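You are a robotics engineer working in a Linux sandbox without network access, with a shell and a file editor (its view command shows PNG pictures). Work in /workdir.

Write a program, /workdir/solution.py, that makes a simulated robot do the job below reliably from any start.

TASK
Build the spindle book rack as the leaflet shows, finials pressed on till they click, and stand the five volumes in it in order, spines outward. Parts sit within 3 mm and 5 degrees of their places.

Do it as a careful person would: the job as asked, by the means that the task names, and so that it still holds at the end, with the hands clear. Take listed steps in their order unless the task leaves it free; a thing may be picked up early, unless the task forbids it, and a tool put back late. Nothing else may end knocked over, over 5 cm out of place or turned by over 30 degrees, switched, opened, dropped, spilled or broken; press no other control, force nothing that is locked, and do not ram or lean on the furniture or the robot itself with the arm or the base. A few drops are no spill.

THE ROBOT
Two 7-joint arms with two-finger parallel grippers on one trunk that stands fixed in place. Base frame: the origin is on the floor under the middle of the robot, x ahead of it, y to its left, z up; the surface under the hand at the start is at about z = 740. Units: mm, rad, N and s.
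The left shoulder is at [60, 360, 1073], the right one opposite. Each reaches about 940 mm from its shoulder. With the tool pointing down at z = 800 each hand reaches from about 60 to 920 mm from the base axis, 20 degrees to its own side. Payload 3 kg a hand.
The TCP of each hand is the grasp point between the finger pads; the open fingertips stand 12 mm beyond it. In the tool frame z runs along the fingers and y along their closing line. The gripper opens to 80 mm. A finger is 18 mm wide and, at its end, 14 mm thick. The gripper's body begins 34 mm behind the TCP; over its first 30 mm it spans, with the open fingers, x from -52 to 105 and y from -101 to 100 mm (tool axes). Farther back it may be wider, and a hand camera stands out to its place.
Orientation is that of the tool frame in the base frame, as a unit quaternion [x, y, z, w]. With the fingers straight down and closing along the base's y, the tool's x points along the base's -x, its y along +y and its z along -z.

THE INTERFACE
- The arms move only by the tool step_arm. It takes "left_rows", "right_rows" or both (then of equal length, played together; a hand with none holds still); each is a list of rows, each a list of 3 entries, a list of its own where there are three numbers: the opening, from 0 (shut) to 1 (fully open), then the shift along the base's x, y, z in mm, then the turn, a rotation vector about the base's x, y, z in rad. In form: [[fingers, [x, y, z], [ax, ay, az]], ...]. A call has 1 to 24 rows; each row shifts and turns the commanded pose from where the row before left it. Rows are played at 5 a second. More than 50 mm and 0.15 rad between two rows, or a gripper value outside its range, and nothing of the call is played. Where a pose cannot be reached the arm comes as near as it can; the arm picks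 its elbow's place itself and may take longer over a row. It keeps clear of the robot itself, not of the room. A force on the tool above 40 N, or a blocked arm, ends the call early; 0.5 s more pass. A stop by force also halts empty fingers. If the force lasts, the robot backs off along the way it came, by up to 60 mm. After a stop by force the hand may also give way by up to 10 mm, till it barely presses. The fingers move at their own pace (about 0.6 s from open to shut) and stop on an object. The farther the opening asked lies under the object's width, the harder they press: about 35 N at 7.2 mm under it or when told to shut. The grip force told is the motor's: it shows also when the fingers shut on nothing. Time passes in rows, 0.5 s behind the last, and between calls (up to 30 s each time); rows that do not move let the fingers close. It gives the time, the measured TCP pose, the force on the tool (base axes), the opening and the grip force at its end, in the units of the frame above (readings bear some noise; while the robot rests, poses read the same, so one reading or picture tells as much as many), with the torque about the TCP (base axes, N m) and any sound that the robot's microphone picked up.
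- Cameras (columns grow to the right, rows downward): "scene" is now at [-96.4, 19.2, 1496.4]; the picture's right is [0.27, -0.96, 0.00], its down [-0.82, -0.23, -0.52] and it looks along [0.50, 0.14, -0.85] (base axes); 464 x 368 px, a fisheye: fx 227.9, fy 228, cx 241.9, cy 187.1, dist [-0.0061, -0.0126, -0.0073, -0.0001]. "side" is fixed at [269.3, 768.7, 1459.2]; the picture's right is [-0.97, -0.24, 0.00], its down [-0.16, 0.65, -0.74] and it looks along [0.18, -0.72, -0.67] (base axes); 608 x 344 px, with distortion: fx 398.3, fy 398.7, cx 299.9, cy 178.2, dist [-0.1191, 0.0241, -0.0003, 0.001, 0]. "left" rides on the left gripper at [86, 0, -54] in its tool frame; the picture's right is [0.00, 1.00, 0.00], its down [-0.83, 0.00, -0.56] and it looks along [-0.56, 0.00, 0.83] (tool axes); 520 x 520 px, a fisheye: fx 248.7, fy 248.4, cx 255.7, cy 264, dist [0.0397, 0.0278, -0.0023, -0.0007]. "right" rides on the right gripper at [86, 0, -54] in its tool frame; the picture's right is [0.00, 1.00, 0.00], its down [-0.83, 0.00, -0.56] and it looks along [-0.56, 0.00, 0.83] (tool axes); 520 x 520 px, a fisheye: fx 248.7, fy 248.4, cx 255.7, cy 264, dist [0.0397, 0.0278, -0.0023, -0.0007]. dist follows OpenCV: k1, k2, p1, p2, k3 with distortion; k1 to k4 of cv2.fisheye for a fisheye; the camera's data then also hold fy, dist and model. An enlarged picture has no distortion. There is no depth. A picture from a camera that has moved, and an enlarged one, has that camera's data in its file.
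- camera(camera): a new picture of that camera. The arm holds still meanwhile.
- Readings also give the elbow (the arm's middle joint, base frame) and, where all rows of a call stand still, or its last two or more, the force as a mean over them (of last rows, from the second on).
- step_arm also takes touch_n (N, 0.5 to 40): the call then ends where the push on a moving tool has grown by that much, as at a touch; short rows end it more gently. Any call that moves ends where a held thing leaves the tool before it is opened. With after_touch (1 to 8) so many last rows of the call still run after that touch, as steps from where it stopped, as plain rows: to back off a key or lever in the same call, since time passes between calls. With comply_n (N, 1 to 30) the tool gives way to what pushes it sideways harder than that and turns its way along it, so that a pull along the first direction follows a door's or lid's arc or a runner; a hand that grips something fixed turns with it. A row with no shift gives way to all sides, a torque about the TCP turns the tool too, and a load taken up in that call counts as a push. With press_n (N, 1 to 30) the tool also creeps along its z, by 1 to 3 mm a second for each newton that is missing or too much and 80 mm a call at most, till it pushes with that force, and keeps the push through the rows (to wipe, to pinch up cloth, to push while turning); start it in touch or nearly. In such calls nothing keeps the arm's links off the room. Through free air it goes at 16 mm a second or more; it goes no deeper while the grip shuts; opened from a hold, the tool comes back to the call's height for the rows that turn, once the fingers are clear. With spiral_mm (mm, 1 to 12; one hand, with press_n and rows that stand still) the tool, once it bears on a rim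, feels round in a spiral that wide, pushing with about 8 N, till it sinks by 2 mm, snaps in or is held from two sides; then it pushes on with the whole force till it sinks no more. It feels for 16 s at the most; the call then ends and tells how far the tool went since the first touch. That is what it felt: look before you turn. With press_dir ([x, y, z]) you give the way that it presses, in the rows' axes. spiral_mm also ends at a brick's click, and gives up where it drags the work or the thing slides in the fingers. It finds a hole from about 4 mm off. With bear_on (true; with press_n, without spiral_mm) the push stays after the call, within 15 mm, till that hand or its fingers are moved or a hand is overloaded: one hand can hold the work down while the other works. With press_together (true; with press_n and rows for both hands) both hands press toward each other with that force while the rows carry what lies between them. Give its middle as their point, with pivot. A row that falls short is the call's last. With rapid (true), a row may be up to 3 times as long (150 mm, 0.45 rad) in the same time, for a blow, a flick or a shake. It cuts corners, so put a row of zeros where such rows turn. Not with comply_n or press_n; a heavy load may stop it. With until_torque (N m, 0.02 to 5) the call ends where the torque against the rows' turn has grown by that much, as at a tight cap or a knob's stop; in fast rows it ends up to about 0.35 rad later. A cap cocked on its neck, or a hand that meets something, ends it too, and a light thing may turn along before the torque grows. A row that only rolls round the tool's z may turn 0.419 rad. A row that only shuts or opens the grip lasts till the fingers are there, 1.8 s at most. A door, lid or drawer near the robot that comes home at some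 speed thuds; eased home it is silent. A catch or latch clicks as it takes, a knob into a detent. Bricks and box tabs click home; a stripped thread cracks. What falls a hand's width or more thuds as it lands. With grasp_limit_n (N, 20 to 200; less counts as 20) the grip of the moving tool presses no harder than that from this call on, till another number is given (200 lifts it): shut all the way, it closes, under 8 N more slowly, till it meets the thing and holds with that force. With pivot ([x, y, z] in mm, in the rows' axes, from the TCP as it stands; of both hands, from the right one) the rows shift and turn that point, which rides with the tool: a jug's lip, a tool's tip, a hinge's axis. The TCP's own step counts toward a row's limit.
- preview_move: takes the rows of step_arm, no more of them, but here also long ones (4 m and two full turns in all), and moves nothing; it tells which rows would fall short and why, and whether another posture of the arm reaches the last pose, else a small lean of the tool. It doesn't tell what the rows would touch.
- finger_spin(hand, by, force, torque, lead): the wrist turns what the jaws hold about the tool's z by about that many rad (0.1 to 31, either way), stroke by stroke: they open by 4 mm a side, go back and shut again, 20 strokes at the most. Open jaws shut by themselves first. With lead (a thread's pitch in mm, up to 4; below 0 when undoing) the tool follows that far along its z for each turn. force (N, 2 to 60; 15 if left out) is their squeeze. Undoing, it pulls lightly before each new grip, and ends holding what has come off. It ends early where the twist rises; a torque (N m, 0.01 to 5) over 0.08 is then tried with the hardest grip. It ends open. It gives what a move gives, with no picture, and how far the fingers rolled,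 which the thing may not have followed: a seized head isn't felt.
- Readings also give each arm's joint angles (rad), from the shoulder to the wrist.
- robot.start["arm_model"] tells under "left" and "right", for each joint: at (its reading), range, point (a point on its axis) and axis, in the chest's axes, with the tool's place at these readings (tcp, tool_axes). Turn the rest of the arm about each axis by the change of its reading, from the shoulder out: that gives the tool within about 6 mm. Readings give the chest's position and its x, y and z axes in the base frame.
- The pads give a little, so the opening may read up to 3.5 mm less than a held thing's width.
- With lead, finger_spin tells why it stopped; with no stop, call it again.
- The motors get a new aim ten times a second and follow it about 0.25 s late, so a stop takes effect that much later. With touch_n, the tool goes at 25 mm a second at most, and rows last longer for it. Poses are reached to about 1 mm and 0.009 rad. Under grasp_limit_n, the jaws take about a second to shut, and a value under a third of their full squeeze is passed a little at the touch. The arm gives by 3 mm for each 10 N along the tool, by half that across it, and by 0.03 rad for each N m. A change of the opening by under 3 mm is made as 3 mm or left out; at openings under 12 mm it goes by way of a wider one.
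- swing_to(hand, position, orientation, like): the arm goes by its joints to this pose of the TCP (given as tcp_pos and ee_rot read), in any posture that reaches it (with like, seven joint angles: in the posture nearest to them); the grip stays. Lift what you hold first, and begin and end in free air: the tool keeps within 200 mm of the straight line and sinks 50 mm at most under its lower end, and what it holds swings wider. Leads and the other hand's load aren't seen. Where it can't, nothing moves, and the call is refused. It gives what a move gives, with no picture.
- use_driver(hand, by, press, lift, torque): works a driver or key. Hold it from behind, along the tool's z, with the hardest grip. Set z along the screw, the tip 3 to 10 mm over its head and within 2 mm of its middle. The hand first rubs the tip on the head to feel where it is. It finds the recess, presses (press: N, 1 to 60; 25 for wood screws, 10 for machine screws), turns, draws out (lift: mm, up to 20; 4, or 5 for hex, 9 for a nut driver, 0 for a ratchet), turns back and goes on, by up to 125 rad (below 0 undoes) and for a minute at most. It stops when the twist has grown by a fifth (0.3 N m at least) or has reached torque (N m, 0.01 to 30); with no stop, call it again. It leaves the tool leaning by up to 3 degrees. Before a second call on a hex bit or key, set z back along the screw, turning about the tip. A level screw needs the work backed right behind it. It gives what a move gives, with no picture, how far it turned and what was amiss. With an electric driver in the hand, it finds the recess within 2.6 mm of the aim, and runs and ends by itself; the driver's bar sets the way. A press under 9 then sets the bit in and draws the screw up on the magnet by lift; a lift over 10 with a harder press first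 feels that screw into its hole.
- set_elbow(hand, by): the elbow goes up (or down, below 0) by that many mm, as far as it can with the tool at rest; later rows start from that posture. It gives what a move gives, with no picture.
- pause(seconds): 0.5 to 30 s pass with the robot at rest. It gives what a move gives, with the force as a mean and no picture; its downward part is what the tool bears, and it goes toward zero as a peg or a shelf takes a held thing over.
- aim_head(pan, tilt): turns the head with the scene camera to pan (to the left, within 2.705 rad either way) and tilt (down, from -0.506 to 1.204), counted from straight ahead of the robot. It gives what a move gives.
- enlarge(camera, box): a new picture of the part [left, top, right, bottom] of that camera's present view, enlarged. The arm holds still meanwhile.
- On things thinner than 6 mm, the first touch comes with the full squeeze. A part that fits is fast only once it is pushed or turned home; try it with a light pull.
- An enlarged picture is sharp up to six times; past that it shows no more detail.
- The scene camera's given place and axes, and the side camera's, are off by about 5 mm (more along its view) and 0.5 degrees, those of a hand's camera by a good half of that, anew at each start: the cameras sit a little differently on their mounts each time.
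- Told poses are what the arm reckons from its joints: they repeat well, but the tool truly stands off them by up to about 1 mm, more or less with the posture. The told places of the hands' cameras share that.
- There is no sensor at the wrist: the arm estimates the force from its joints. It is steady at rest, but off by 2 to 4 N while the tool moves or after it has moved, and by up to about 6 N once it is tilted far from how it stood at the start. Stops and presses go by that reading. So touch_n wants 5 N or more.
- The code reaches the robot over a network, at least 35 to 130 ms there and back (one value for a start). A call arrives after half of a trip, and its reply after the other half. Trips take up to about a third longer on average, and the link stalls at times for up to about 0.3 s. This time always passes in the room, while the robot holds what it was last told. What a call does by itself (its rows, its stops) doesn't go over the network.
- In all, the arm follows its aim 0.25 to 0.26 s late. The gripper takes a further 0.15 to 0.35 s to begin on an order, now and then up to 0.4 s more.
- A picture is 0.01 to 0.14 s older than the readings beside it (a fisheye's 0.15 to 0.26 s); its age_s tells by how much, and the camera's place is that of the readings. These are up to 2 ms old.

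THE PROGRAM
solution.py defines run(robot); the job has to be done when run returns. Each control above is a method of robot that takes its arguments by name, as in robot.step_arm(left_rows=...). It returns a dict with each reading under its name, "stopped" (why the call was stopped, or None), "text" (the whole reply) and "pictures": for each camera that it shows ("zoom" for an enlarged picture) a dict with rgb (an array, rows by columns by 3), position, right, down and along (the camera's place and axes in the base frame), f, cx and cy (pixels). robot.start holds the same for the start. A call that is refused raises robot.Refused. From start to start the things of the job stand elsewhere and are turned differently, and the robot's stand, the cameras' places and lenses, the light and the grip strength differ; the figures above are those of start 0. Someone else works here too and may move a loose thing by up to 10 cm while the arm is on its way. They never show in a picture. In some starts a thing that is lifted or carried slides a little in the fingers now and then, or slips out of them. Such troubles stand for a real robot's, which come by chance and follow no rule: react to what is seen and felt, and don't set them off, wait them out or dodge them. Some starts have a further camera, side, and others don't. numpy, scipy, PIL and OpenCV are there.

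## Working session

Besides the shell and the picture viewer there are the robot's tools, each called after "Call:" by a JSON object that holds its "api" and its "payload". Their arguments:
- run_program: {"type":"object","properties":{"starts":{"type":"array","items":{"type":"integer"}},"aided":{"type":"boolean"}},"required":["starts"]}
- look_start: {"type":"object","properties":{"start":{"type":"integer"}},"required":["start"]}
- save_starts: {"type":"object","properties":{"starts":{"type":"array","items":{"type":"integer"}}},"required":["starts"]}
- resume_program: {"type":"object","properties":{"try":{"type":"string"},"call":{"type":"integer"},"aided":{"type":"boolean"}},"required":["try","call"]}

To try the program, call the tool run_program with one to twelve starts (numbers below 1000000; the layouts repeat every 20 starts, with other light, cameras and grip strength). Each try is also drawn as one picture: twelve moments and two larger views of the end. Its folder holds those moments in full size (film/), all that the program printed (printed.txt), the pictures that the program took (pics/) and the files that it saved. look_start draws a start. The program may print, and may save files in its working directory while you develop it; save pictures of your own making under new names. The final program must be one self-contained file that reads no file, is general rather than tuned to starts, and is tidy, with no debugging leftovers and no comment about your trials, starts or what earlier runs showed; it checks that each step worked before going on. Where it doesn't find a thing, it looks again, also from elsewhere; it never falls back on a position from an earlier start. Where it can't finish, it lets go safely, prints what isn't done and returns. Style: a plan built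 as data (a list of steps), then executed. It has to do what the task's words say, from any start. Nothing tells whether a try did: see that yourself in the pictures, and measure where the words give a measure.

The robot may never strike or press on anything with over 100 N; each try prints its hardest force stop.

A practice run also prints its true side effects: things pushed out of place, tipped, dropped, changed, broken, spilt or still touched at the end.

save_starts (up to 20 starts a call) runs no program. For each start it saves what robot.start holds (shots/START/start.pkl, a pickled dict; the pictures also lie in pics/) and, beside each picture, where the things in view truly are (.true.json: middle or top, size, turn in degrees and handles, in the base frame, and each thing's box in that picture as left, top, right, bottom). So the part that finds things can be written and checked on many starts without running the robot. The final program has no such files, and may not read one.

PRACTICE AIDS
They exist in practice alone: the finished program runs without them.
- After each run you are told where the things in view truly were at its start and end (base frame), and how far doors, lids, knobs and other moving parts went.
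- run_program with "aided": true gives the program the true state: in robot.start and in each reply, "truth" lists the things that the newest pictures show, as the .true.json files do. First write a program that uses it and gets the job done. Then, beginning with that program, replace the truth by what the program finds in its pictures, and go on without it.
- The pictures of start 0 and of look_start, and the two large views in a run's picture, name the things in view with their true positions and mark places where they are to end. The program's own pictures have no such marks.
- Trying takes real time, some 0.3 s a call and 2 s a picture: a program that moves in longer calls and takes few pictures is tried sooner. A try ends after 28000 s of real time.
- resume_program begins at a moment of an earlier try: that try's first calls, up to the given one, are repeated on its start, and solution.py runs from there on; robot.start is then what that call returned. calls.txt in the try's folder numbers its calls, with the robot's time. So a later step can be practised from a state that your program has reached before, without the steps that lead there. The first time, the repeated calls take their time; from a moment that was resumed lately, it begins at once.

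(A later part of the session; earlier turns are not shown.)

```bash
cd /workdir; cat dev/books.py; cat dev/t_main.py | head -80; sed -n '/install volume 2/,/install volume 3/p' runs/081_start420/log.txt | cut -c1-200 | tail -40
```

```text
import glob,re,sys,numpy as np
np.set_printoptions(precision=2,suppress=True,linewidth=150)
rows=[]
for f in sorted(sum((glob.glob(f'/workdir/runs/{a}*/log.txt') for a in sys.argv[1:]),[])):
    B={};k=None
    for l in open(f):
        m=re.match(r'#\d+ install volume (\d)',l)
        if m:k=int(m[1])
        if k and ' grasp ' in l:B[k]=dict(d=[],hand='left' in l,way=re.search(r'yaw\S+ lean\S+ \S+',l)[0])
        m=re.search(r'(load|inspect|re_rack) @\d+ s\S+ d\[(\S+), (\S+), (\S+)\] r\[(\S+), (\S+), (\S+)\](?: T\[(\S+), (\S+), (\S+)\])?',l)
        if m and k in B:
            v=[float(x) if x else np.nan for x in m.groups()[1:]]
            if m[1]=='load':B[k]['d'].append(v)
            elif m[1]=='inspect':B[k]['i']=v
            elif 'i' not in B[k] and 'sh' not in B[k]:B[k]['r']=v
        if k in B and ' shelve ' in l:B[k]['sh']=re.search(r'yaw\S+ lean\S+ \S+',l)[0]
        m=re.match(r'FINAL volume (\d) \[(\S+), (\S+), (\S+)\]',l)
        if m and int(m[1]) in B and abs(float(m[2]))<9:
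            b=B[int(m[1])];d=np.array(b['d'])
            rows.append([int(m[1]),b['hand'],float(m[2]),float(m[3]),d[:,1].sum(),d[0,1],d[:,2].sum(),d[:,3].sum(),d[-1,6],b['r'][6],b['i'][0],b['i'][1]])
            if '-v' in sys.argv and np.hypot(*rows[-1][2:4])>2:print(f.split('/')[-2][-3:],np.array(rows[-1]),b['sh'])
a=np.array(rows);print('k hand Fx Fy sumdy dy0 sumdz sumrx Tload Track ix iy',len(a));print('mean',a.mean(0));print('sd  ',a.std(0));print('corr Fy',np.corrcoef(a.T)[3]);print('corr Fx',np.corrcoef(a.T)[2])
for k in range(1,5):print(k,a[a[:,0]==k][:,2:4].mean(0),a[a[:,0]==k][:,2:4].std(0))
print('sd Fy+sumdy',(a[:,3]+a[:,4]).std(),(a[:,3]+a[:,4]).mean(),'Fy-iy',(a[:,3]-a[:,11]).std(),(a[:,3]-a[:,11]).mean(),'Fx-ix',(a[:,2]-a[:,10]).std(),(a[:,2]-a[:,10]).mean())

# ---- dev main
import base64,zlib
def dump_state(job):
    W=job.world
    return dict(call=NC[0],rack=W.rack,leaflet=W.leaflet,things=[(t.part,t.pose,SEATS.index(t.seat) if t.seat else None) for t in W.things],spots=W.spots,
      holders=[(b.poses,b.halves) for b in (W.holders.boxes,W.holders.cores)],hedges=W.holders.edges,backdrop=(W.backdrop.poses,W.backdrop.halves),
      hands=[dict(mount=h.mount,width=h.width,opening=h.opening,held=h.held,load=W.things.index(h.load) if h.load else None) for h in job.hands],
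      extra={k:v for k,v in W.__dict__.items() if k not in('rack','leaflet','things','spots','holders','backdrop','lost')})
def slim(st):
    st={k:v for k,v in st.items() if k not in('text','truth')};st['pictures']={k:{**p,'rgb':np.zeros_like(p['rgb'])} for k,p in st['pictures'].items()};return st
def restore(job,s):
    W=job.world;W.rack=s['rack'];W.leaflet=s['leaflet'];W.spots=s['spots'];W.backdrop=Boxes(*s['backdrop']);W.__dict__.update(s['extra'])
    W.holders=Shape(Boxes(*s['holders'][0]),s['hedges'],cores=Boxes(*s['holders'][1]))
    W.things=[Thing(p,P,None if k is None else SEATS[k]) for p,P,k in s['things']]
    for h,d in zip(job.hands,s['hands']):
        h.width=d.get('width',0);h.mount,h.opening,h.held=d['mount'],d['opening'],d['held'];h.load=None if d['load'] is None else W.things[d['load']]
    NC[0]=s['call']
def short(a):
    if isinstance(a,(Hand,Seat)):return a.name
    if isinstance(a,Thing):return a.part+ps(a.pose)
    if isinstance(a,Way):
        if a.hand is None:return 'NOWAY'
        _,yaw,lean=a.hand.kinematics.split(a.tool);return f'Way[{a.hand.name} c{a.cost:.1f} {where(a.tool).round().tolist()} yaw{yaw:.0f} lean{np.degrees(lean).round().tolist()[:2]} rel{a.release}]'
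    if isinstance(a,np.ndarray) and a.shape==(4,4):return ps(a)
    if isinstance(a,Match):return f'M{ps(a.pose)} s{a.support:.2f}'
    if isinstance(a,(float,np.floating)):return f'{a:.2f}'
    if isinstance(a,(int,str,bool,np.bool_)) or a is None:return str(a)
    if isinstance(a,tuple):return '('+','.join(map(short,a))+')'
    if isinstance(a,list) and a and isinstance(a[0],Match):return ' '.join(short(m)+f't{np.degrees(np.arccos(m.pose[2,2])):.0f}' for m in a[:3])
    return '.'
DEPTH=[0];VS=[];FITS=[];STATES=[]
def trace(owner,name,after=None):
    f=getattr(owner,name) if owner else globals()[name]
    def g(*a,**k):
        log(' '*DEPTH[0]+f'#{NC[0]} {name}',*[short(x) for x in a if short(x)!='.']);DEPTH[0]+=1;t=time.process_time()
        try: r=f(*a,**k)
        except Trouble as e: log(' '*DEPTH[0]+f'!! {e}');raise
        finally: DEPTH[0]-=1
        t=time.process_time()-t
        if r is not None or after: log(' '*DEPTH[0]+f' ->',short(r),after(r,*a) if after else '',f'({t:.0f}s)' if t>3 and not owner else '')
        return r
    setattr(owner,name,g) if owner else globals().__setitem__(name,g)
def instrument():
    _look=Hand.look
    def look(self,points=None):
        v=_look(self,points);VS.append(dict(pic={**v.lens,'rgb':None},pose=v.pose,bp=v.blinds.poses,bh=v.blinds.halves,call=v.call,tool=v.tool,gap=self.gap,hand=self.name,png=cv2.imencode('.jpg',v.lens['rgb'],[1,97])[1].tobytes()));return v
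    Hand.look=look
    _play=Hand.play
    def play(self,poses,**o):
        a0=self.angles
        try:r=_play(self,poses,**o)
        except Trouble as e:
            if 'reach' in str(e):
                t=self.reply['text'];log(f'   #{NC[0]} UNREACHED',self.name,ps(self.pose),'->',ps(poses[-1]),'q0',[round(float(x),2) for x in a0],'q',[round(float(x),2) for x in self.angles],'plan',[round(float(x),2) for x in self.posture()],t[t.find('out of reach')-60:][:260].replace('\n',' '))
            raise
        if poses and not r and (distance(self.pose,poses[-1])>4 or angle(self.pose,poses[-1])>2.5) and not o:
            log(f'   #{NC[0]} OFF',self.name,d6(poses[-1],self.pose),'q',[round(float(x),2) for x in self.angles],'plan',[round(float(x),2) for x in self.kinematics.solve(poses[-1])[0][0]],self.reply['text'][:150].replace('\n',' '))
        return r
    Hand.play=play
    _re=Hand.reaches;LAST=[None]
    def reaches(self,*legs):
        every=sum(map(len,legs))//(25-len(legs))+1;some=poses=[p for l in legs for p in l[::-every][::-1]];t=self.robot.preview_move(**self.rows(some))['text']
        if 'fall short' in t and LAST[0]!=NC[0]-1:log(f'   #{NC[0]} SHORT',self.name,ps(self.pose),'->',ps(poses[-1]),'q',[round(float(x),2) for x in self.angles],'plan',[round(float(x),2) for x in self.posture()],len(some),t[:330].replace('\n',' '))
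        if 'fall short' in t:LAST[0]=NC[0]
        return 'fall short' not in t
    Hand.reaches=reaches
    def wrapq(n):
        f=getattr(Hand,n)
        def g(self):
            a=self.angles;P=self.pose;f(self);log(f'   #{NC[0]} {n}',self.name,ps(P),'q',a.round(1).tolist()[:3],'->',self.angles.round(1).tolist()[:3],'plan',self.posture().round(1).tolist()[:3],f'{distance(P,self.pose):.1f}')
        setattr(Hand,n,g)
    wrapq('lift_elbow');wrapq('swing_back')
    _vi=View.__init__
    def vi(self,*a):_vi(self,*a);self.call=NC[0]
    View.__init__=vi
    _fit=fit;_best=best
    def fit2(shape,pose,views,spread,screens=Boxes()):
        m=_fit(shape,pose,views,spread,screens);m.rec=(shape,pose,views,screens)
        if sys._getframe(1).f_code.co_name not in('<genexpr>','<listcomp>','measure_load','refit','match_fallen','match_resting','find_leaning'): note(m,sys._getframe(1).f_code.co_name)
#1357 install volume 2
 #1357 grasp blue volume(407.8,346.5,746.0|-95.1) Way[left c4.9 [408.0, 346.0, 883.0] yaw-5 lean[-0.0, 15.0] rel0.0]
   #1359 lift_elbow left (489.8,202.2,949.4|-179.7) q [-0.3, -0.1, 0.6] -> [-0.3, -0.1, 0.6] plan [0.4, -0.1, 0.0] 0.1
  resting @1364 s0.93 d[0.1, 0.3, 0.5] r[0.0, 0.0, 0.0]
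  -> None gap24.0 
 #1368 bring left volume 2
  #1371 watch_rack left
   load @1373 s0.84 d[0.1, 0.0, -0.9] r[-0.0, 0.0, 0.0] T[0.1, -0.8, 0.3] y0 t0
   re_rack @1373 s0.62 d[-0.7, 0.6, -0.1] r[0.0, 0.0, -0.1] T[0.1, -1.6, 0.8] y-0 t0
   -> True  
  -> Way[left c1.4 [491.0, 165.0, 911.0] yaw0 lean[0.0, 15.0] rel1]  
 #1373 aim left volume 2 Way[left c1.4 [491.0, 165.0, 911.0] yaw0 lean[0.0, 15.0] rel1]
  load @1378 s0.82 d[-0.2, -0.0, 0.4] r[-0.0, -0.0, -0.0] T[0.1, -0.2, -0.5] y-0 t0
  re_rack @1378 s0.51 d[0.1, 0.2, -0.3] r[0.0, 0.0, 0.1] T[-0.1, -1.6, 1.0] y-0 t0
  load @1381 s0.80 d[-0.1, 0.0, -0.0] r[-0.0, -0.0, 0.0] T[0.8, -0.5, 0.4] y-0 t0
  re_rack @1381 s0.53 d[0.3, -0.1, -0.3] r[0.0, 0.0, 0.0] T[0.1, -1.3, 1.1] y-0 t0
 #1381 shelve left Way[left c1.4 [491.0, 165.0, 911.0] yaw0 lean[0.0, 15.0] rel1]
  -> True F[-0.3, -1.1, 2.4] gap24.0 
 #1387 inspect left volume 2
  re_rack @1389 s0.52 d[0.5, 0.0, -0.8] r[0.0, 0.0, 0.1] T[-0.0, -0.8, 1.6] y-0 t0
  inspect @1389 s0.79 d[-0.6, 0.7, 0.2] r[0.2, -0.8, 0.2] T[0.8, 2.0, 0.8] y-0 t0
  -> (-0.6,0.7,0.2|0.2)  
#1389 install volume 3
```

```bash
cd /workdir; cat dev/src/25_parts.py
```

```text
# ---------------------------------------------------------------- the parts
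# A part's frame has its origin in the middle of its foot, z up, and x across the way it is gripped (along it for a
# rail). The base's x runs to the right and its y to the back, seen from its label.

TABLE = 740.0
POSTS = [(-101.5, 56), (101.5, 56), (-101.5, -56), (101.5, -56)]
SLOTS = [(u, -8) for u in (-58.8, -19.6, 19.6, 58.8)]
COVERS = {"red": (0, 1, -0.1), "blue": (0, -0.6, -0.8), "yellow": (0, 0.3, 0.95), "green": (0, -0.9, 0.4),
          "purple": (0, 0.35, -0.95)}

BASE = Shape(
    Boxes.spanning((-124, 124, -78, 78, 0, 15), (-118.5, 118.5, -72.5, 72.5, 15, 32.5)),
    prism(oblong(118.5, 72.6), 15.5, 34, MAHOGANY, 9)
    + [e for post in POSTS for e in patch(circle(6.1, *post), 33.2, DARK)]
    + [e for slot in SLOTS for e in patch(oblong(6.45, 45.4, *slot), 33.2, DARK)])

SPINDLE = Shape.lathed(
    Boxes.spanning((-6, 6, -6, 6, 0, 14), (-9, 9, -9, 9, 14, 72), (-4, 4, -4, 4, 72, 96)),
    ([(0, 4.9), (1.2, 5.9), (14, 5.9)], (0.5, 0, 1)),
    ([(14, 8.7), (20, 8.9), (24.5, 6.8), (36, 8.4), (56, 6.9), (62, 8.8), (71.8, 8.8)], MAHOGANY),
    ([(71.8, 3.9), (94, 3.9), (96, 2.8)], (0.3, 0.7, 1.5)))

FINIAL = Shape.lathed(
    Boxes.spanning((-9, 9, -9, 9, 0, 13), (-10, 10, -10, 10, 13, 29.5)),
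    ([(0, 9), (11.3, 9), (13.3, 7.05), (17.3, 9.3), (18.1, 9.7), (19.1, 10), (20.1, 10.1), (21.8, 10), (23, 9.7),
      (24, 9.4), (25, 8.9), (25.9, 8.3), (26.7, 7.3), (27.4, 5.9), (28.2, 3.2), (29.4, 0.1)], BRASS))
BALL = shift(z=20.1)  # where the finial is widest
ON_ITS_SIDE = shift(-14.6, 0, 9) @ turn(Y, 87)
PIN = Shape.lathed(Boxes(), ([(0.5, 3.9), (8, 3.9), (10, 2.8)], (0, 0.7, 1.5)))  # as far as it stands over the rails


def divider_shape():
    angles = np.radians(np.linspace(0, 90, 5))
    corner = np.c_[np.cos(angles), np.sin(angles)] * 18 + (26.8, 57.8)
    outline = np.r_[[(-44.8, 0.2), (44.8, 0.2)], corner, corner[::-1] * (-1, 1)]
    shape = Shape(Boxes.spanning((-45, 45, 0, 76, -6, 6)), prism(outline, -5.9, 5.9, (0.3, 2, 0), 9, 8),
                  cores=Boxes.spanning((-43, 43, 2, 62, -4.5, 4.5), (-32, 32, 2, 74, -4.5, 4.5)))
    return shape.at(frame(rotation=np.array([Y, Z, X]).T))


def rail_shape(hole, laps):
    """A rail with a hole that far to either side. laps gives, for each halved end, the heights that it spans."""
    low, high = (side * (hole - 9 if side in laps else hole + 9.1) for side in (-1, 1))
    edges = prism(oblong((high - low) / 2, 9.1, (high + low) / 2), 0, 14, BEECH)
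    spans = [(low, high, -9, 9, 0, 14)]
    for side, (foot, top) in laps.items():
        edges = [e for e in edges if side * e[0, 0] < hole - 9.1 or not foot <= e[0, 2] <= top]
        edges += [e for e in prism(oblong(9.1, 9.1, side * hole), foot, top, BEECH, 6) if side * e[0, 0] > hole - 9]
        spans.append((side * (hole - 12), side * (hole + 9), -9, 9, foot, top))
    for side in (-1, 1):
        edges += patch(circle(4.3, side * hole, 0, 12), laps.get(side, (0, 14))[1] - 0.3, DARK)
    return Shape(Boxes.spanning(*spans), edges, cores=Boxes.spanning(*spans).grown(-1.5))


def book_shape(cover):
    """A volume. Its few edges that run across are set closer, as they alone tell how far back it stands."""
    coarse, fine = (prism(oblong(11.8, 50), 0, 142, np.multiply(cover, 1.5) + (-0.3, 0, 0), step)
                    + patch(oblong(9.95, 47.7, 0, 0.6), 139, BRIGHT, 0.7 * step) for step in (12, 2.2))
    edges = [e for e in coarse if abs(e[1, 0]) < 0.5]
    edges += [e for e in fine if abs(e[1, 0]) > 0.5 and abs(e[0, 0]) < 9.5 and e[0, 1] < 49.9 and e[0, 2] < 141]
    return Shape(Boxes.spanning((-12, 12, -50, 50, 0, 142)), edges, cores=Boxes.spanning((-10, 10, -48, 48, 2, 136)))


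def holder_shape(half_x, half_y, height):
    return Shape(Boxes.spanning((-half_x, half_x, -half_y, half_y, 0, height)),
                 prism(oblong(half_x, half_y), 0, height, SLATE, 12))


def pad_shape(side):
    """The dark pad of a finger, in the tool's frame with the jaws shut."""
    edges = [edge((9, side * y, 10.2), Y, Z, X, Z, DARK) for y in np.linspace(1.5, 8.5, 5)]
    edges += [edge((9, side * 9.5, z), Z, side * Y, X, X, DARK) for z in np.linspace(-3, 9, 7)]
    edges += [edge((-9, side * y, -4.65), Y, -Z, -Z, -X, DARK) for y in np.linspace(1, 6, 4)]
    return Shape(Boxes(), edges)


DIVIDER, BOOK = divider_shape(), book_shape((0, 0, 0))
LONG_RAIL, SHORT_RAIL = rail_shape(101.5, {-1: (0, 7), 1: (0, 7)}), rail_shape(56, {1: (7, 14)})
PADS = {side: pad_shape(side) for side in (-1, 1)}

# The leaflet's frame lies in the middle of its foot, with x to the back. It leans, it is known by its drawing of the
# rack from above, and it stands before a wall.
LEAFLET = Shape(
    Boxes.spanning((-213, 213, 0, 312, -100, 0)),
    patch(oblong(54.6, 33.7, 100.3, 48.4), 0, DARK)
    + [e for k in range(-2, 3) for e in patch(oblong(4.3, 20.3, 100.3 + 17.3 * k, 45.2), 0, BRIGHT, 10)],
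).at(turn(Y, 11) @ frame(rotation=np.array([-Y, Z, -X]).T))
WALL = Shape(Boxes.spanning((0, 600, -430, 1500, 0, 1500)),
             [edge((0, y, 0), Y, -X, Z, Z, (0, -1, -2)) for y in np.linspace(-370, -250, 25)]).at(shift(97.5))


@dataclass(eq=False)
class Grip:
    """A way to hold a part: the tool's pose in the part's frame, and the width between the jaws."""
    pose: np.ndarray
    width: float
    cost: float = 0.0  # how much worse than the best way it is
    play: float = 9.0  # how much wider than the part the jaws stand to take it


@dataclass(eq=False)
class Kind:
    """What is known of one kind of part. Heights count from its seat in the rack."""
    shape: Shape
    period: float  # the turn about z after which it looks the same
    grips: list
    mouth: float  # the height at which it begins to enter
    releases: tuple  # heights at which it may be let go
    leans: tuple  # how it may lie after a fall, in degrees about y
    stages: list  # poses on the table, each with the grips that bring it there; each leads on to the one before it
    rolls: tuple = (0,)  # how else it may lie, in degrees about x

    def __post_init__(self):
        self.rest, grips = self.stages[0]
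        self.stages[0] = self.rest, self.grips + grips

    def turns(self):
        return np.array([turn(Z, yaw) for yaw in np.arange(0, 360, self.period)])

    def guises(self):
        """The turns after which it fills about the same room: onto a rail's other faces, or end for end."""
        middle = shift(*self.shape.boxes.middle())
        turns = (itertools.product(range(0, 360, 90), np.arange(0, self.period, 180)) if any(self.rolls) else
                 [(0, 0)] + [(180, 0)] * (self.shape is DIVIDER))
        return [middle @ turn(X, roll) @ turn(Z, yaw) @ inverse(middle) for roll, yaw in turns]


def top_grips(width, height, yaws, tilts, offsets=(0,), cost=0.0):
    """Grips from above; a tilted hand holds higher, as one corner of its fingers reaches lower."""
    return [Grip(pointing((offset, 0, height + abs(tilt) / 15), yaw, tilt), width,
                 cost + abs(tilt) / 10 + abs(offset) / 25)
            for yaw in yaws for tilt in tilts for offset in offsets]


def at_ends(grips, offset):
    """These grips on a board, moved toward either of its ends."""
    return [Grip(shift(y=y) @ grip.pose, grip.width, grip.cost + 3) for grip in grips for y in (-offset, offset)]


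def shallow(grips, by=5.0, play=3.5):
    """These grips as a last resort: less deep, and with the jaws hardly wider than the part."""
    return [Grip(grip.pose @ shift(z=-by), grip.width, grip.cost + 10, play) for grip in grips]


def low_grips(rest, width, spots, yaws, tilts, cost=0.0):
    """Grips on a part in this rest, at spots of the table, the fingertips just off it. The first tilt is best."""
    return [Grip(inverse(rest) @ pointing((*spot[:2], 14.5 + min(abs(tilt) / 12, 2)), yaw, tilt), width,
                 cost + abs(tilt - tilts[0]) / 15) for spot in spots for yaw in yaws for tilt in tilts]


def finial_grips(tilts):
    """Grips on a lying finial from all sides: on its ball, keeping off the collar, or from its ball to its foot."""
    grips, centre = [], where(ON_ITS_SIDE @ BALL)
    for skew in np.linspace(-45, 45, 13):
        along = turn(Z, skew)[:3, 0]
        grips += low_grips(ON_ITS_SIDE, 20, [centre + along * abs(skew) / 9], (skew, skew + 180), tilts, abs(skew) / 10)
        ball, foot = centre + 9.7 * along, where(ON_ITS_SIDE) - 9 * np.sign(skew) * Y
        grips += low_grips(ON_ITS_SIDE, round((ball - foot) @ along), [(ball + foot) / 2], (skew - 90, skew + 90),
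                           tilts, 4)
    return grips


TILTS = (0, -15, -30, 15)
UPRIGHT = np.eye(4)
FLAT_DIVIDER, DIVIDER_ON_EDGE = shift(-38, 0, 6) @ turn(Y, 90), shift(0, 38, 45) @ turn(X, 90)
LYING_SPINDLE = shift(-48, 0, 8.9) @ turn(Y, 90)
KINDS = {
    "divider": Kind(
        DIVIDER, 180, top_grips(12, 65, [90], TILTS) + top_grips(12, 70, [90], TILTS, cost=1), 16, (1, 5),
        (0, 16, 35, 55, 74, 90),
        [(UPRIGHT, at_ends(top_grips(12, 67, [90], TILTS), 24) + shallow(top_grips(12, 70, [90], TILTS))
          + [Grip(pointing((0, np.sign(tilt) * 29, 60), 90, tilt), 12, 4) for tilt in (45, -45)]),
         (DIVIDER_ON_EDGE, low_grips(FLAT_DIVIDER, 76, [(0, 0)], (90, -90), (48, 54, 42, -35))
          + [Grip(pointing((0, np.sign(tilt) * 31, 14), 90, tilt), 12, 4) for tilt in (135, -135)]),
         (FLAT_DIVIDER, low_grips(FLAT_DIVIDER, 76, [(0, 0), (0, 20), (0, -20)], (90, -90), (0, -20, 20))
          + shallow(low_grips(FLAT_DIVIDER, 76, [(0, 0), (0, 20), (0, -20)], (90, -90), (0, -20, 20))))]),
    "spindle": Kind(
        SPINDLE, 15, top_grips(8, 87, [0], TILTS) + top_grips(8, 94, [0], TILTS, cost=1), 14, (1, 4, 7),
        (0, 22, 42, 60, 76, 90, 105, 122, 140),
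        [(UPRIGHT, low_grips(LYING_SPINDLE, 17.6, [(21, 0)], [0], (48, 54, 42), 3)
          + low_grips(LYING_SPINDLE, 17.6, [(21, 0)], [180], [-35], 4)),
         (LYING_SPINDLE, low_grips(LYING_SPINDLE, 17.6, [(-31, 0), (19, 0)], (0, 180), (0, -20, -35, 20, 35, 50))
          + shallow(low_grips(LYING_SPINDLE, 17.6, [(-31, 0), (19, 0)], (0, 180), (0, -20, 20)), 3, 6))]),
    "long rail": Kind(
        LONG_RAIL, 180, top_grips(18, 14.5, [0], (0, -15, 15), (0, -30, 30)), 24, (1, 6, 12), (0, 8, 16, 26),
        [(UPRIGHT, top_grips(18, 14.5, [0], (0, -25, 25), (-55, 55, -80, 80)))], (0, 90)),
    "short rail": Kind(
        SHORT_RAIL, 360, top_grips(18, 14.5, [0, 180], (0, -15, 15), (0, -20, 20)), 24, (1, 6, 11), (0, 10, 22, 36),
        [(UPRIGHT, top_grips(18, 14.5, [0, 180], (0, -25, 25), (-38, 38, -54, 54)))], (0, 90)),
    "finial": Kind(
        FINIAL, 15, low_grips(ON_ITS_SIDE, 20, [where(ON_ITS_SIDE @ BALL)], [0], (48, 54, 42)), 10, (0,), (87, 0),
        [(ON_ITS_SIDE, finial_grips((0, -15, -25, -35, 22)) + shallow(finial_grips((0, -20)), 3.5, 6))]),
    **{colour + " volume": Kind(
        book_shape(cover), 360, top_grips(24, 136, [90, -90], TILTS) + top_grips(24, 141, [90, -90], TILTS, cost=1.5),
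        60, (1,), (0, 12, -12, 25, -25), [(UPRIGHT, at_ends(top_grips(24, 137, [90, -90], TILTS), 38))])
       for colour, cover in COVERS.items()},
}

# Each holder with what it holds, and where.
HOLDERS = {
    "divider": (holder_shape(94.7, 55.7, 13.5), DIVIDER, [shift(x, 0, 6) for x in (-72, -24, 24, 72)]),
    "spindle": (holder_shape(95, 21.7, 17.5), SPINDLE, [shift(x, 0, 8) for x in (-75, -25, 25, 75)]),
    "volume": (holder_shape(87.8, 126.9, 15), BOOK,
               [shift(x, y, 6) for x, y in ((-66, 68), (0, 68), (66, 68), (-33, -68), (33, -68))]),
}


@dataclass(eq=False)
class Seat:
    """A place in the rack, in the base's frame, and the kind of part that belongs there."""
    name: str
    part: str
    pose: np.ndarray

    def holds(self, error):
        """Whether a part sits right that is seen to be off its place by this error. None can sit too low, a finial on
        its pin cannot be off to a side, and a volume in its bay hardly can."""
        if error is None:
            return False
        middle = KINDS[self.part].shape.boxes.middle()
        x, y, z = apply(error, middle) - middle
        if self.part == "finial":
            return np.hypot(x, y) < 7 and z < 2.8
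        if "volume" in self.part:
            x, y = 0.6 * x, 1.15 * y
        return length((x, y, max(z, 0))) < 2.8 and angle(error, np.eye(4)) < 4.5


CORNERS = ["back left", "back right", "front left", "front right"]
DIVIDER_SEATS = [Seat(f"divider {k + 1}", "divider", shift(*slot, 18)) for k, slot in enumerate(SLOTS)]
SPINDLE_SEATS = [Seat(f"{corner} spindle", "spindle", shift(*post, 20)) for corner, post in zip(CORNERS, POSTS)]
RAIL_SEATS = [Seat("back rail", "long rail", shift(0, 56, 92)),
              Seat("left rail", "short rail", flat(-101.5, 0, 92, 90)),
              Seat("right rail", "short rail", flat(101.5, 0, 92, 90))]
FINIAL_SEATS = [Seat(f"{corner} finial", "finial", shift(*post, 106)) for corner, post in zip(CORNERS, POSTS)]
VOLUME_SEATS = [Seat(f"volume {k + 1}", colour + " volume", shift(39.2 * (k - 2), -7.6, 34))
                for k, colour in enumerate(COVERS)]
SEATS = DIVIDER_SEATS + SPINDLE_SEATS + RAIL_SEATS + FINIAL_SEATS + VOLUME_SEATS
```

```bash
cd /workdir; grep -n -i "stop\|UNREACHED\|OFF \|!!" runs/081_start419/log.txt | cut -c1-420; echo; sed -n '/make_room/,/install divider 1/p' runs/081_start419/log.txt | cut -c1-170 | head -40; sed -n '/install volume 3/,/install volume 4/p' runs/081_start419/log.txt | cut -c1-200 | head -50
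```

```text
26:   #158 step_arm {'touch_n': 6} STOP stopped in row 8 (right hand): the force on the tool changed by as much as was asked; the commanded pose now lies on the row's line, as far along as the tool got SOUND None 
35:  !! the rack is not where it was
36: !! the rack is not where it was
50:   #198 step_arm {} STOP stopped in row 2 (right hand): the force on the tool passed its limit at 40 N (the readings are from after the stop); the commanded pose is now the measured one SOUND None 
257:   #484 step_arm {'touch_n': 12} STOP stopped in row 15 (left hand): the force on the tool changed by as much as was asked; the commanded pose now lies on the row's line, as far along as the tool got SOUND None 
291:   #533 step_arm {'touch_n': 12} STOP stopped in row 16 (right hand): the force on the tool changed by as much as was asked; the commanded pose now lies on the row's line, as far along as the tool got SOUND None 
327:   #578 step_arm {'touch_n': 12} STOP stopped in row 14 (right hand): the force on the tool changed by as much as was asked; the commanded pose now lies on the row's line, as far along as the tool got SOUND None 
355:   #615 step_arm {'touch_n': 28} STOP None SOUND snap heard: snap
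356:stops so far: 1, the hardest
358:   #617 OFF right d[7.1, 0.8, 8.2] r[-0.1, 0.6, 0.1] q [0.85, 0.55, -0.04, 2.02, 0.2, -0.01, -0.15] plan [0.79, 0.53, -0.01, 2.03, -0.02, -0.01, 0.03] time_s: 947.0 left_tcp_pos: [160.7, 720.5, 1020.1] left_ee_rot: [-0.607, 0.794, 0.003, -0.003] left_contact_force: [-0.5, -0.1, -0.5] left_ft_torque: 
389:   #663 step_arm {'touch_n': 28} STOP None SOUND snap heard: snap
390:stops so far: 1, the hardest
392:   #665 OFF left d[8.7, 0.2, 8.0] r[0.0, 0.3, -0.5] q [0.04, 0.59, 0.78, 2.16, 0.77, -0.16, -1.26] plan [0.75, 0.43, 0.03, 2.03, 1.58, 0.16, -1.81] time_s: 1026.8 left_tcp_pos: [554.5, -59.8, 892.9] left_ee_rot: [0.474, 0.813, -0.171, 0.292] left_contact_force: [0.7, -0.5, 1.0] left_ft_torque: [0.
410:   #691 step_arm {'touch_n': 6} STOP stopped in row 8 (right hand): the force on the tool changed by as much as was asked; the commanded pose now lies on the row's line, as far along as the tool got SOUND None 
435:   #728 step_arm {'touch_n': 28} STOP None SOUND snap heard: snap
436:stops so far: 1, the hardest
438:   #730 OFF right d[7.4, -0.9, 8.1] r[0.2, 0.5, -0.1] q [1.15, 0.41, -0.31, 2.27, -0.47, -0.12, 0.61] plan [1.19, 0.39, -0.28, 2.3, -0.02, -0.12, 0.21] time_s: 1152.4 left_tcp_pos: [160.6, 719.2, 1019.5] left_ee_rot: [-0.609, 0.793, 0.002, 0.002] left_contact_force: [0.8, -0.2, -1.7] left_ft_torque: [
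456:   #754 step_arm {'touch_n': 6} STOP stopped in row 8 (left hand): the force on the tool changed by as much as was asked; the commanded pose now lies on the row's line, as far along as the tool got SOUND None 
484:   #799 step_arm {'touch_n': 28} STOP None SOUND snap heard: snap
485:stops so far: 1, the hardest
487:   #801 OFF right d[6.1, 2.4, 7.8] r[-0.1, 0.5, 0.3] q [0.42, 0.13, 0.08, 2.47, 1.18, 0.74, -2.31] plan [0.48, 0.11, 0.01, 2.46, 1.17, 0.76, -2.3] time_s: 1285.4 left_tcp_pos: [160.1, 719.6, 1019.7] left_ee_rot: [-0.608, 0.794, 0.001, 0.0] left_contact_force: [-0.8, -0.4, 1.1] left_ft_torque: [0.
510:   #833 step_arm {'touch_n': 10} STOP stopped in row 3 (left hand): the force on the tool changed by as much as was asked; the commanded pose now lies on the row's line, as far along as the tool got SOUND None 
511:   #836 step_arm {'touch_n': 10} STOP stopped in row 2 (left hand): the force on the tool changed by as much as was asked; the commanded pose now lies on the row's line, as far along as the tool got SOUND None 
512:   #841 step_arm {'touch_n': 8} STOP stopped in row 7 (left hand): the force on the tool changed by as much as was asked; the commanded pose now lies on the row's line, as far along as the tool got SOUND None 
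538:   #881 step_arm {'touch_n': 8} STOP stopped in row 8 (right hand): the force on the tool changed by as much as was asked; the commanded pose now lies on the row's line, as far along as the tool got SOUND None 
547:   #891 UNREACHED right (432.3,-88.1,963.8|166.4) -> (160.0,-720.0,1020.0|105.0) q0 [-1.77, -0.33, 2.57, 2.1, -0.02, 0.58, 0.86] q [-1.01, 0.95, 1.76, 2.48, -1.26, 1.22, 1.75] plan [0.65, -0.14, 0.0, 2.58, -0.29, 0.58, 1.13] n, tilt: [-0.291, 0.775] stops so far: 1, the hardest at 40 N
548:  !! the right arm does not reach that far
549: !! the right arm does not reach that far

#98 make_room
   #104 lift_elbow left (282.6,86.0,1010.3|179.8) q [0.4, -0.6, 0.5] -> [0.5, -0.6, 0.4] plan [0.9, -0.5, 0.0] 0.1
   #109 lift_elbow left (372.9,-23.4,1009.5|-179.7) q [0.3, -0.1, 0.5] -> [0.3, -0.1, 0.5] plan [0.9, -0.1, -0.0] 0.0
   #112 swing_back left (372.9,-23.4,1009.5|-179.7) q [0.3, -0.1, 0.5] -> [0.8, -0.1, 0.0] plan [0.9, -0.1, -0.0] 0.7
   #124 lift_elbow left (159.4,721.1,1020.7|-105.0) q [-0.4, -0.7, -0.9] -> [-0.9, -0.5, -0.4] plan [-1.3, -0.5, 0.0] 0.9
 #140 roomy_pose
  -> (496.7,35.4,740.0|-90.6)  (5s)
 #140 detour long rail(391.6,30.0,740.0|93.5) back rail
  -> (Way[right c4.4 [392.0, 30.0, 754.0] yaw93 lean[0.0, 0.0] rel0.0],Way[right c1.2 [530.0, -400.0, 754.0] yaw0 lean[0.0, 0.0] rel0.0])  
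 #140 relocate long rail(391.6,30.0,740.0|93.5) Way[right c4.4 [392.0, 30.0, 754.0] yaw93 lean[0.0, 0.0] rel0.0] Way[right c1.2 [530.0, -400.0, 754.0] yaw0 lean[0.0, 0.0]
  #140 grasp long rail(391.6,30.0,740.0|93.5) Way[right c4.4 [392.0, 30.0, 754.0] yaw93 lean[0.0, 0.0] rel0.0]
   #142 lift_elbow right (332.0,-146.1,1010.0|179.9) q [0.0, -0.7, 0.6] -> [0.6, -0.6, 0.0] plan [0.7, -0.6, -0.0] 0.4
   resting @147 s0.80 d[-0.5, -0.2, 0.2] r[0.0, 0.0, -0.0]
   -> None gap17.2 
  #151 set_down Way[right c1.2 [530.0, -400.0, 754.0] yaw0 lean[0.0, 0.0] rel0.0]
   load @157 s0.75 d[-0.0, -0.1, 0.0] r[-0.0, 0.0, 0.0] T[-0.0, 1.2, 0.2] y0 t0
   #158 step_arm {'touch_n': 6} STOP stopped in row 8 (right hand): the force on the tool changed by as much as was asked; the commanded pose now lies on the row's line, 
   resting @162 s0.72 d[0.4, 0.3, 1.4] r[0.0, 0.0, 0.1]
 #162 draw_rack (496.7,35.4,740.0|-90.6)
   #166 lift_elbow right (159.2,-720.2,1019.9|105.0) q [-0.5, -0.6, -0.8] -> [-0.9, -0.5, -0.4] plan [-1.3, -0.5, -0.0] 1.0
  #170 watch_rack left
   re_rack @172 s0.44 d[-2.0, 0.6, 0.1] r[0.0, 0.0, 0.5] T[30.3, 1.7, 0.8] y1 t0
   nd_rack @172 s0.87 d[1.4, -0.2, -0.3] r[0.0, 0.0, 0.4]
   re_rack @172 s0.87 d[0.0, -0.0, -0.3] r[0.0, 0.0, -0.0] T[0.1, -0.3, 1.0] y0 t0
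   -> False  
  !! the rack is not where it was
 !! the rack is not where it was
#172 recover 0
 #180 watch_rack right
  re_rack @182 s0.83 d[1.4, 0.3, 0.0] r[0.0, 0.0, 0.1] T[-0.1, 1.1, 0.7] y0 t0
  -> True  
#182 make_room
 #182 roomy_pose
  -> (497.1,35.9,740.0|-90.0)  (5s)
 #182 draw_rack (497.1,35.9,740.0|-90.0)
   #184 lift_elbow right (467.3,36.4,1019.1|179.9) q [0.1, 0.1, 0.7] -> [0.1, 0.1, 0.7] plan [0.8, 0.1, 0.0] 0.0
   #187 swing_back right (467.3,36.4,1019.1|179.9) q [0.1, 0.1, 0.7] -> [0.7, 0.1, 0.0] plan [0.8, 0.1, 0.0] 0.6
  #190 watch_rack right
   re_rack @192 s0.84 d[-0.1, 0.1, -0.8] r[0.0, 0.0, -0.2] T[-0.2, 1.0, 1.6] y0 t0
   -> True  
#885 install volume 3
 #885 grasp yellow volume(562.9,265.8,746.0|-89.9) Way[left c2.9 [563.0, 266.0, 882.0] yaw0 lean[0.0, 0.0] rel0.0]
   #887 lift_elbow right (496.6,75.6,951.2|179.2) q [-1.6, -0.4, 2.4] -> [-1.8, -0.3, 2.6] plan [0.8, 0.3, -0.0] 0.1
   #891 UNREACHED right (432.3,-88.1,963.8|166.4) -> (160.0,-720.0,1020.0|105.0) q0 [-1.77, -0.33, 2.57, 2.1, -0.02, 0.58, 0.86] q [-1.01, 0.95, 1.76, 2.48, -1.26, 1.22, 1.75] plan [0.65, -0.14, 0.0, 
  !! the right arm does not reach that far
 !! the right arm does not reach that far
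#891 recover 0
   #894 lift_elbow right (432.6,-88.0,963.8|166.3) q [-1.0, 1.0, 1.8] -> [-1.7, 0.2, 2.3] plan [0.7, -0.1, 0.0] 0.5
 #896 watch_rack right
  re_rack @898 s0.58 d[0.5, -0.5, 0.1] r[0.0, 0.0, -0.5] T[0.4, 0.4, 0.7] y0 t0
  -> True  
#898 install volume 3
 #898 grasp yellow volume(562.9,265.8,746.0|-89.9) Way[left c2.9 [563.0, 266.0, 882.0] yaw0 lean[0.0, 0.0] rel0.0]
   #900 lift_elbow right (433.3,37.3,1019.5|-179.9) q [-1.4, -0.1, 2.2] -> [-1.4, -0.1, 2.2] plan [0.8, 0.0, -0.0] 0.0
   #903 swing_back right (433.3,37.3,1019.5|-179.9) q [-1.4, -0.1, 2.2] -> [0.7, 0.0, 0.1] plan [0.8, 0.0, 0.0] 0.2
   #907 lift_elbow right (159.6,-719.8,1020.0|105.0) q [-0.4, -0.7, -0.9] -> [-1.2, -0.5, -0.1] plan [-1.3, -0.5, 0.0] 1.1
  resting @911 s0.90 d[0.0, 0.5, -0.0] r[0.0, 0.0, -0.2]
  -> None gap23.8 
 #915 bring left volume 3
  #918 watch_rack left
   load @920 s0.78 d[-0.1, -0.0, 0.6] r[-0.0, 0.0, -0.0] T[-0.3, -1.3, -0.3] y0 t0
   re_rack @920 s0.62 d[-0.8, 1.1, -0.1] r[0.0, 0.0, 0.1] T[-0.7, -0.4, 0.8] y0 t0
   -> True  
  -> Way[left c1.6 [496.0, 37.0, 911.0] yaw-1 lean[-0.0, -0.0] rel1]  
 #920 aim left volume 3 Way[left c1.6 [496.0, 37.0, 911.0] yaw-1 lean[-0.0, -0.0] rel1]
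  load @925 s0.73 d[-0.0, 0.0, 0.1] r[-0.0, 0.0, -0.0] T[-1.1, -0.5, -0.3] y0 t0
  re_rack @925 s0.56 d[-0.1, -0.2, 0.0] r[0.0, 0.0, 0.2] T[-0.5, -0.5, 0.7] y-0 t0
  load @928 s0.71 d[-0.4, 0.0, -0.0] r[0.0, 0.0, -0.0] T[-0.6, -1.0, -1.0] y0 t0
  re_rack @928 s0.57 d[-0.3, -0.2, 0.1] r[0.0, 0.0, -0.0] T[-0.3, -0.9, 0.7] y-0 t0
 #928 shelve left Way[left c1.6 [496.0, 37.0, 911.0] yaw-1 lean[-0.0, -0.0] rel1]
  -> True F[-2.5, -1.0, -1.0] gap23.8 
 #934 inspect left volume 3
  re_rack @936 s0.55 d[0.5, -0.2, -0.1] r[0.0, 0.0, 0.2] T[-0.1, -0.4, 0.8] y-0 t0
  inspect @936 s0.77 d[-1.1, 0.8, -0.1] r[0.2, 0.5, -0.6] T[-0.5, -0.5, 0.1] y-0 t0
  -> (-1.1,0.8,-0.1|-0.6)  
#936 install volume 4
```

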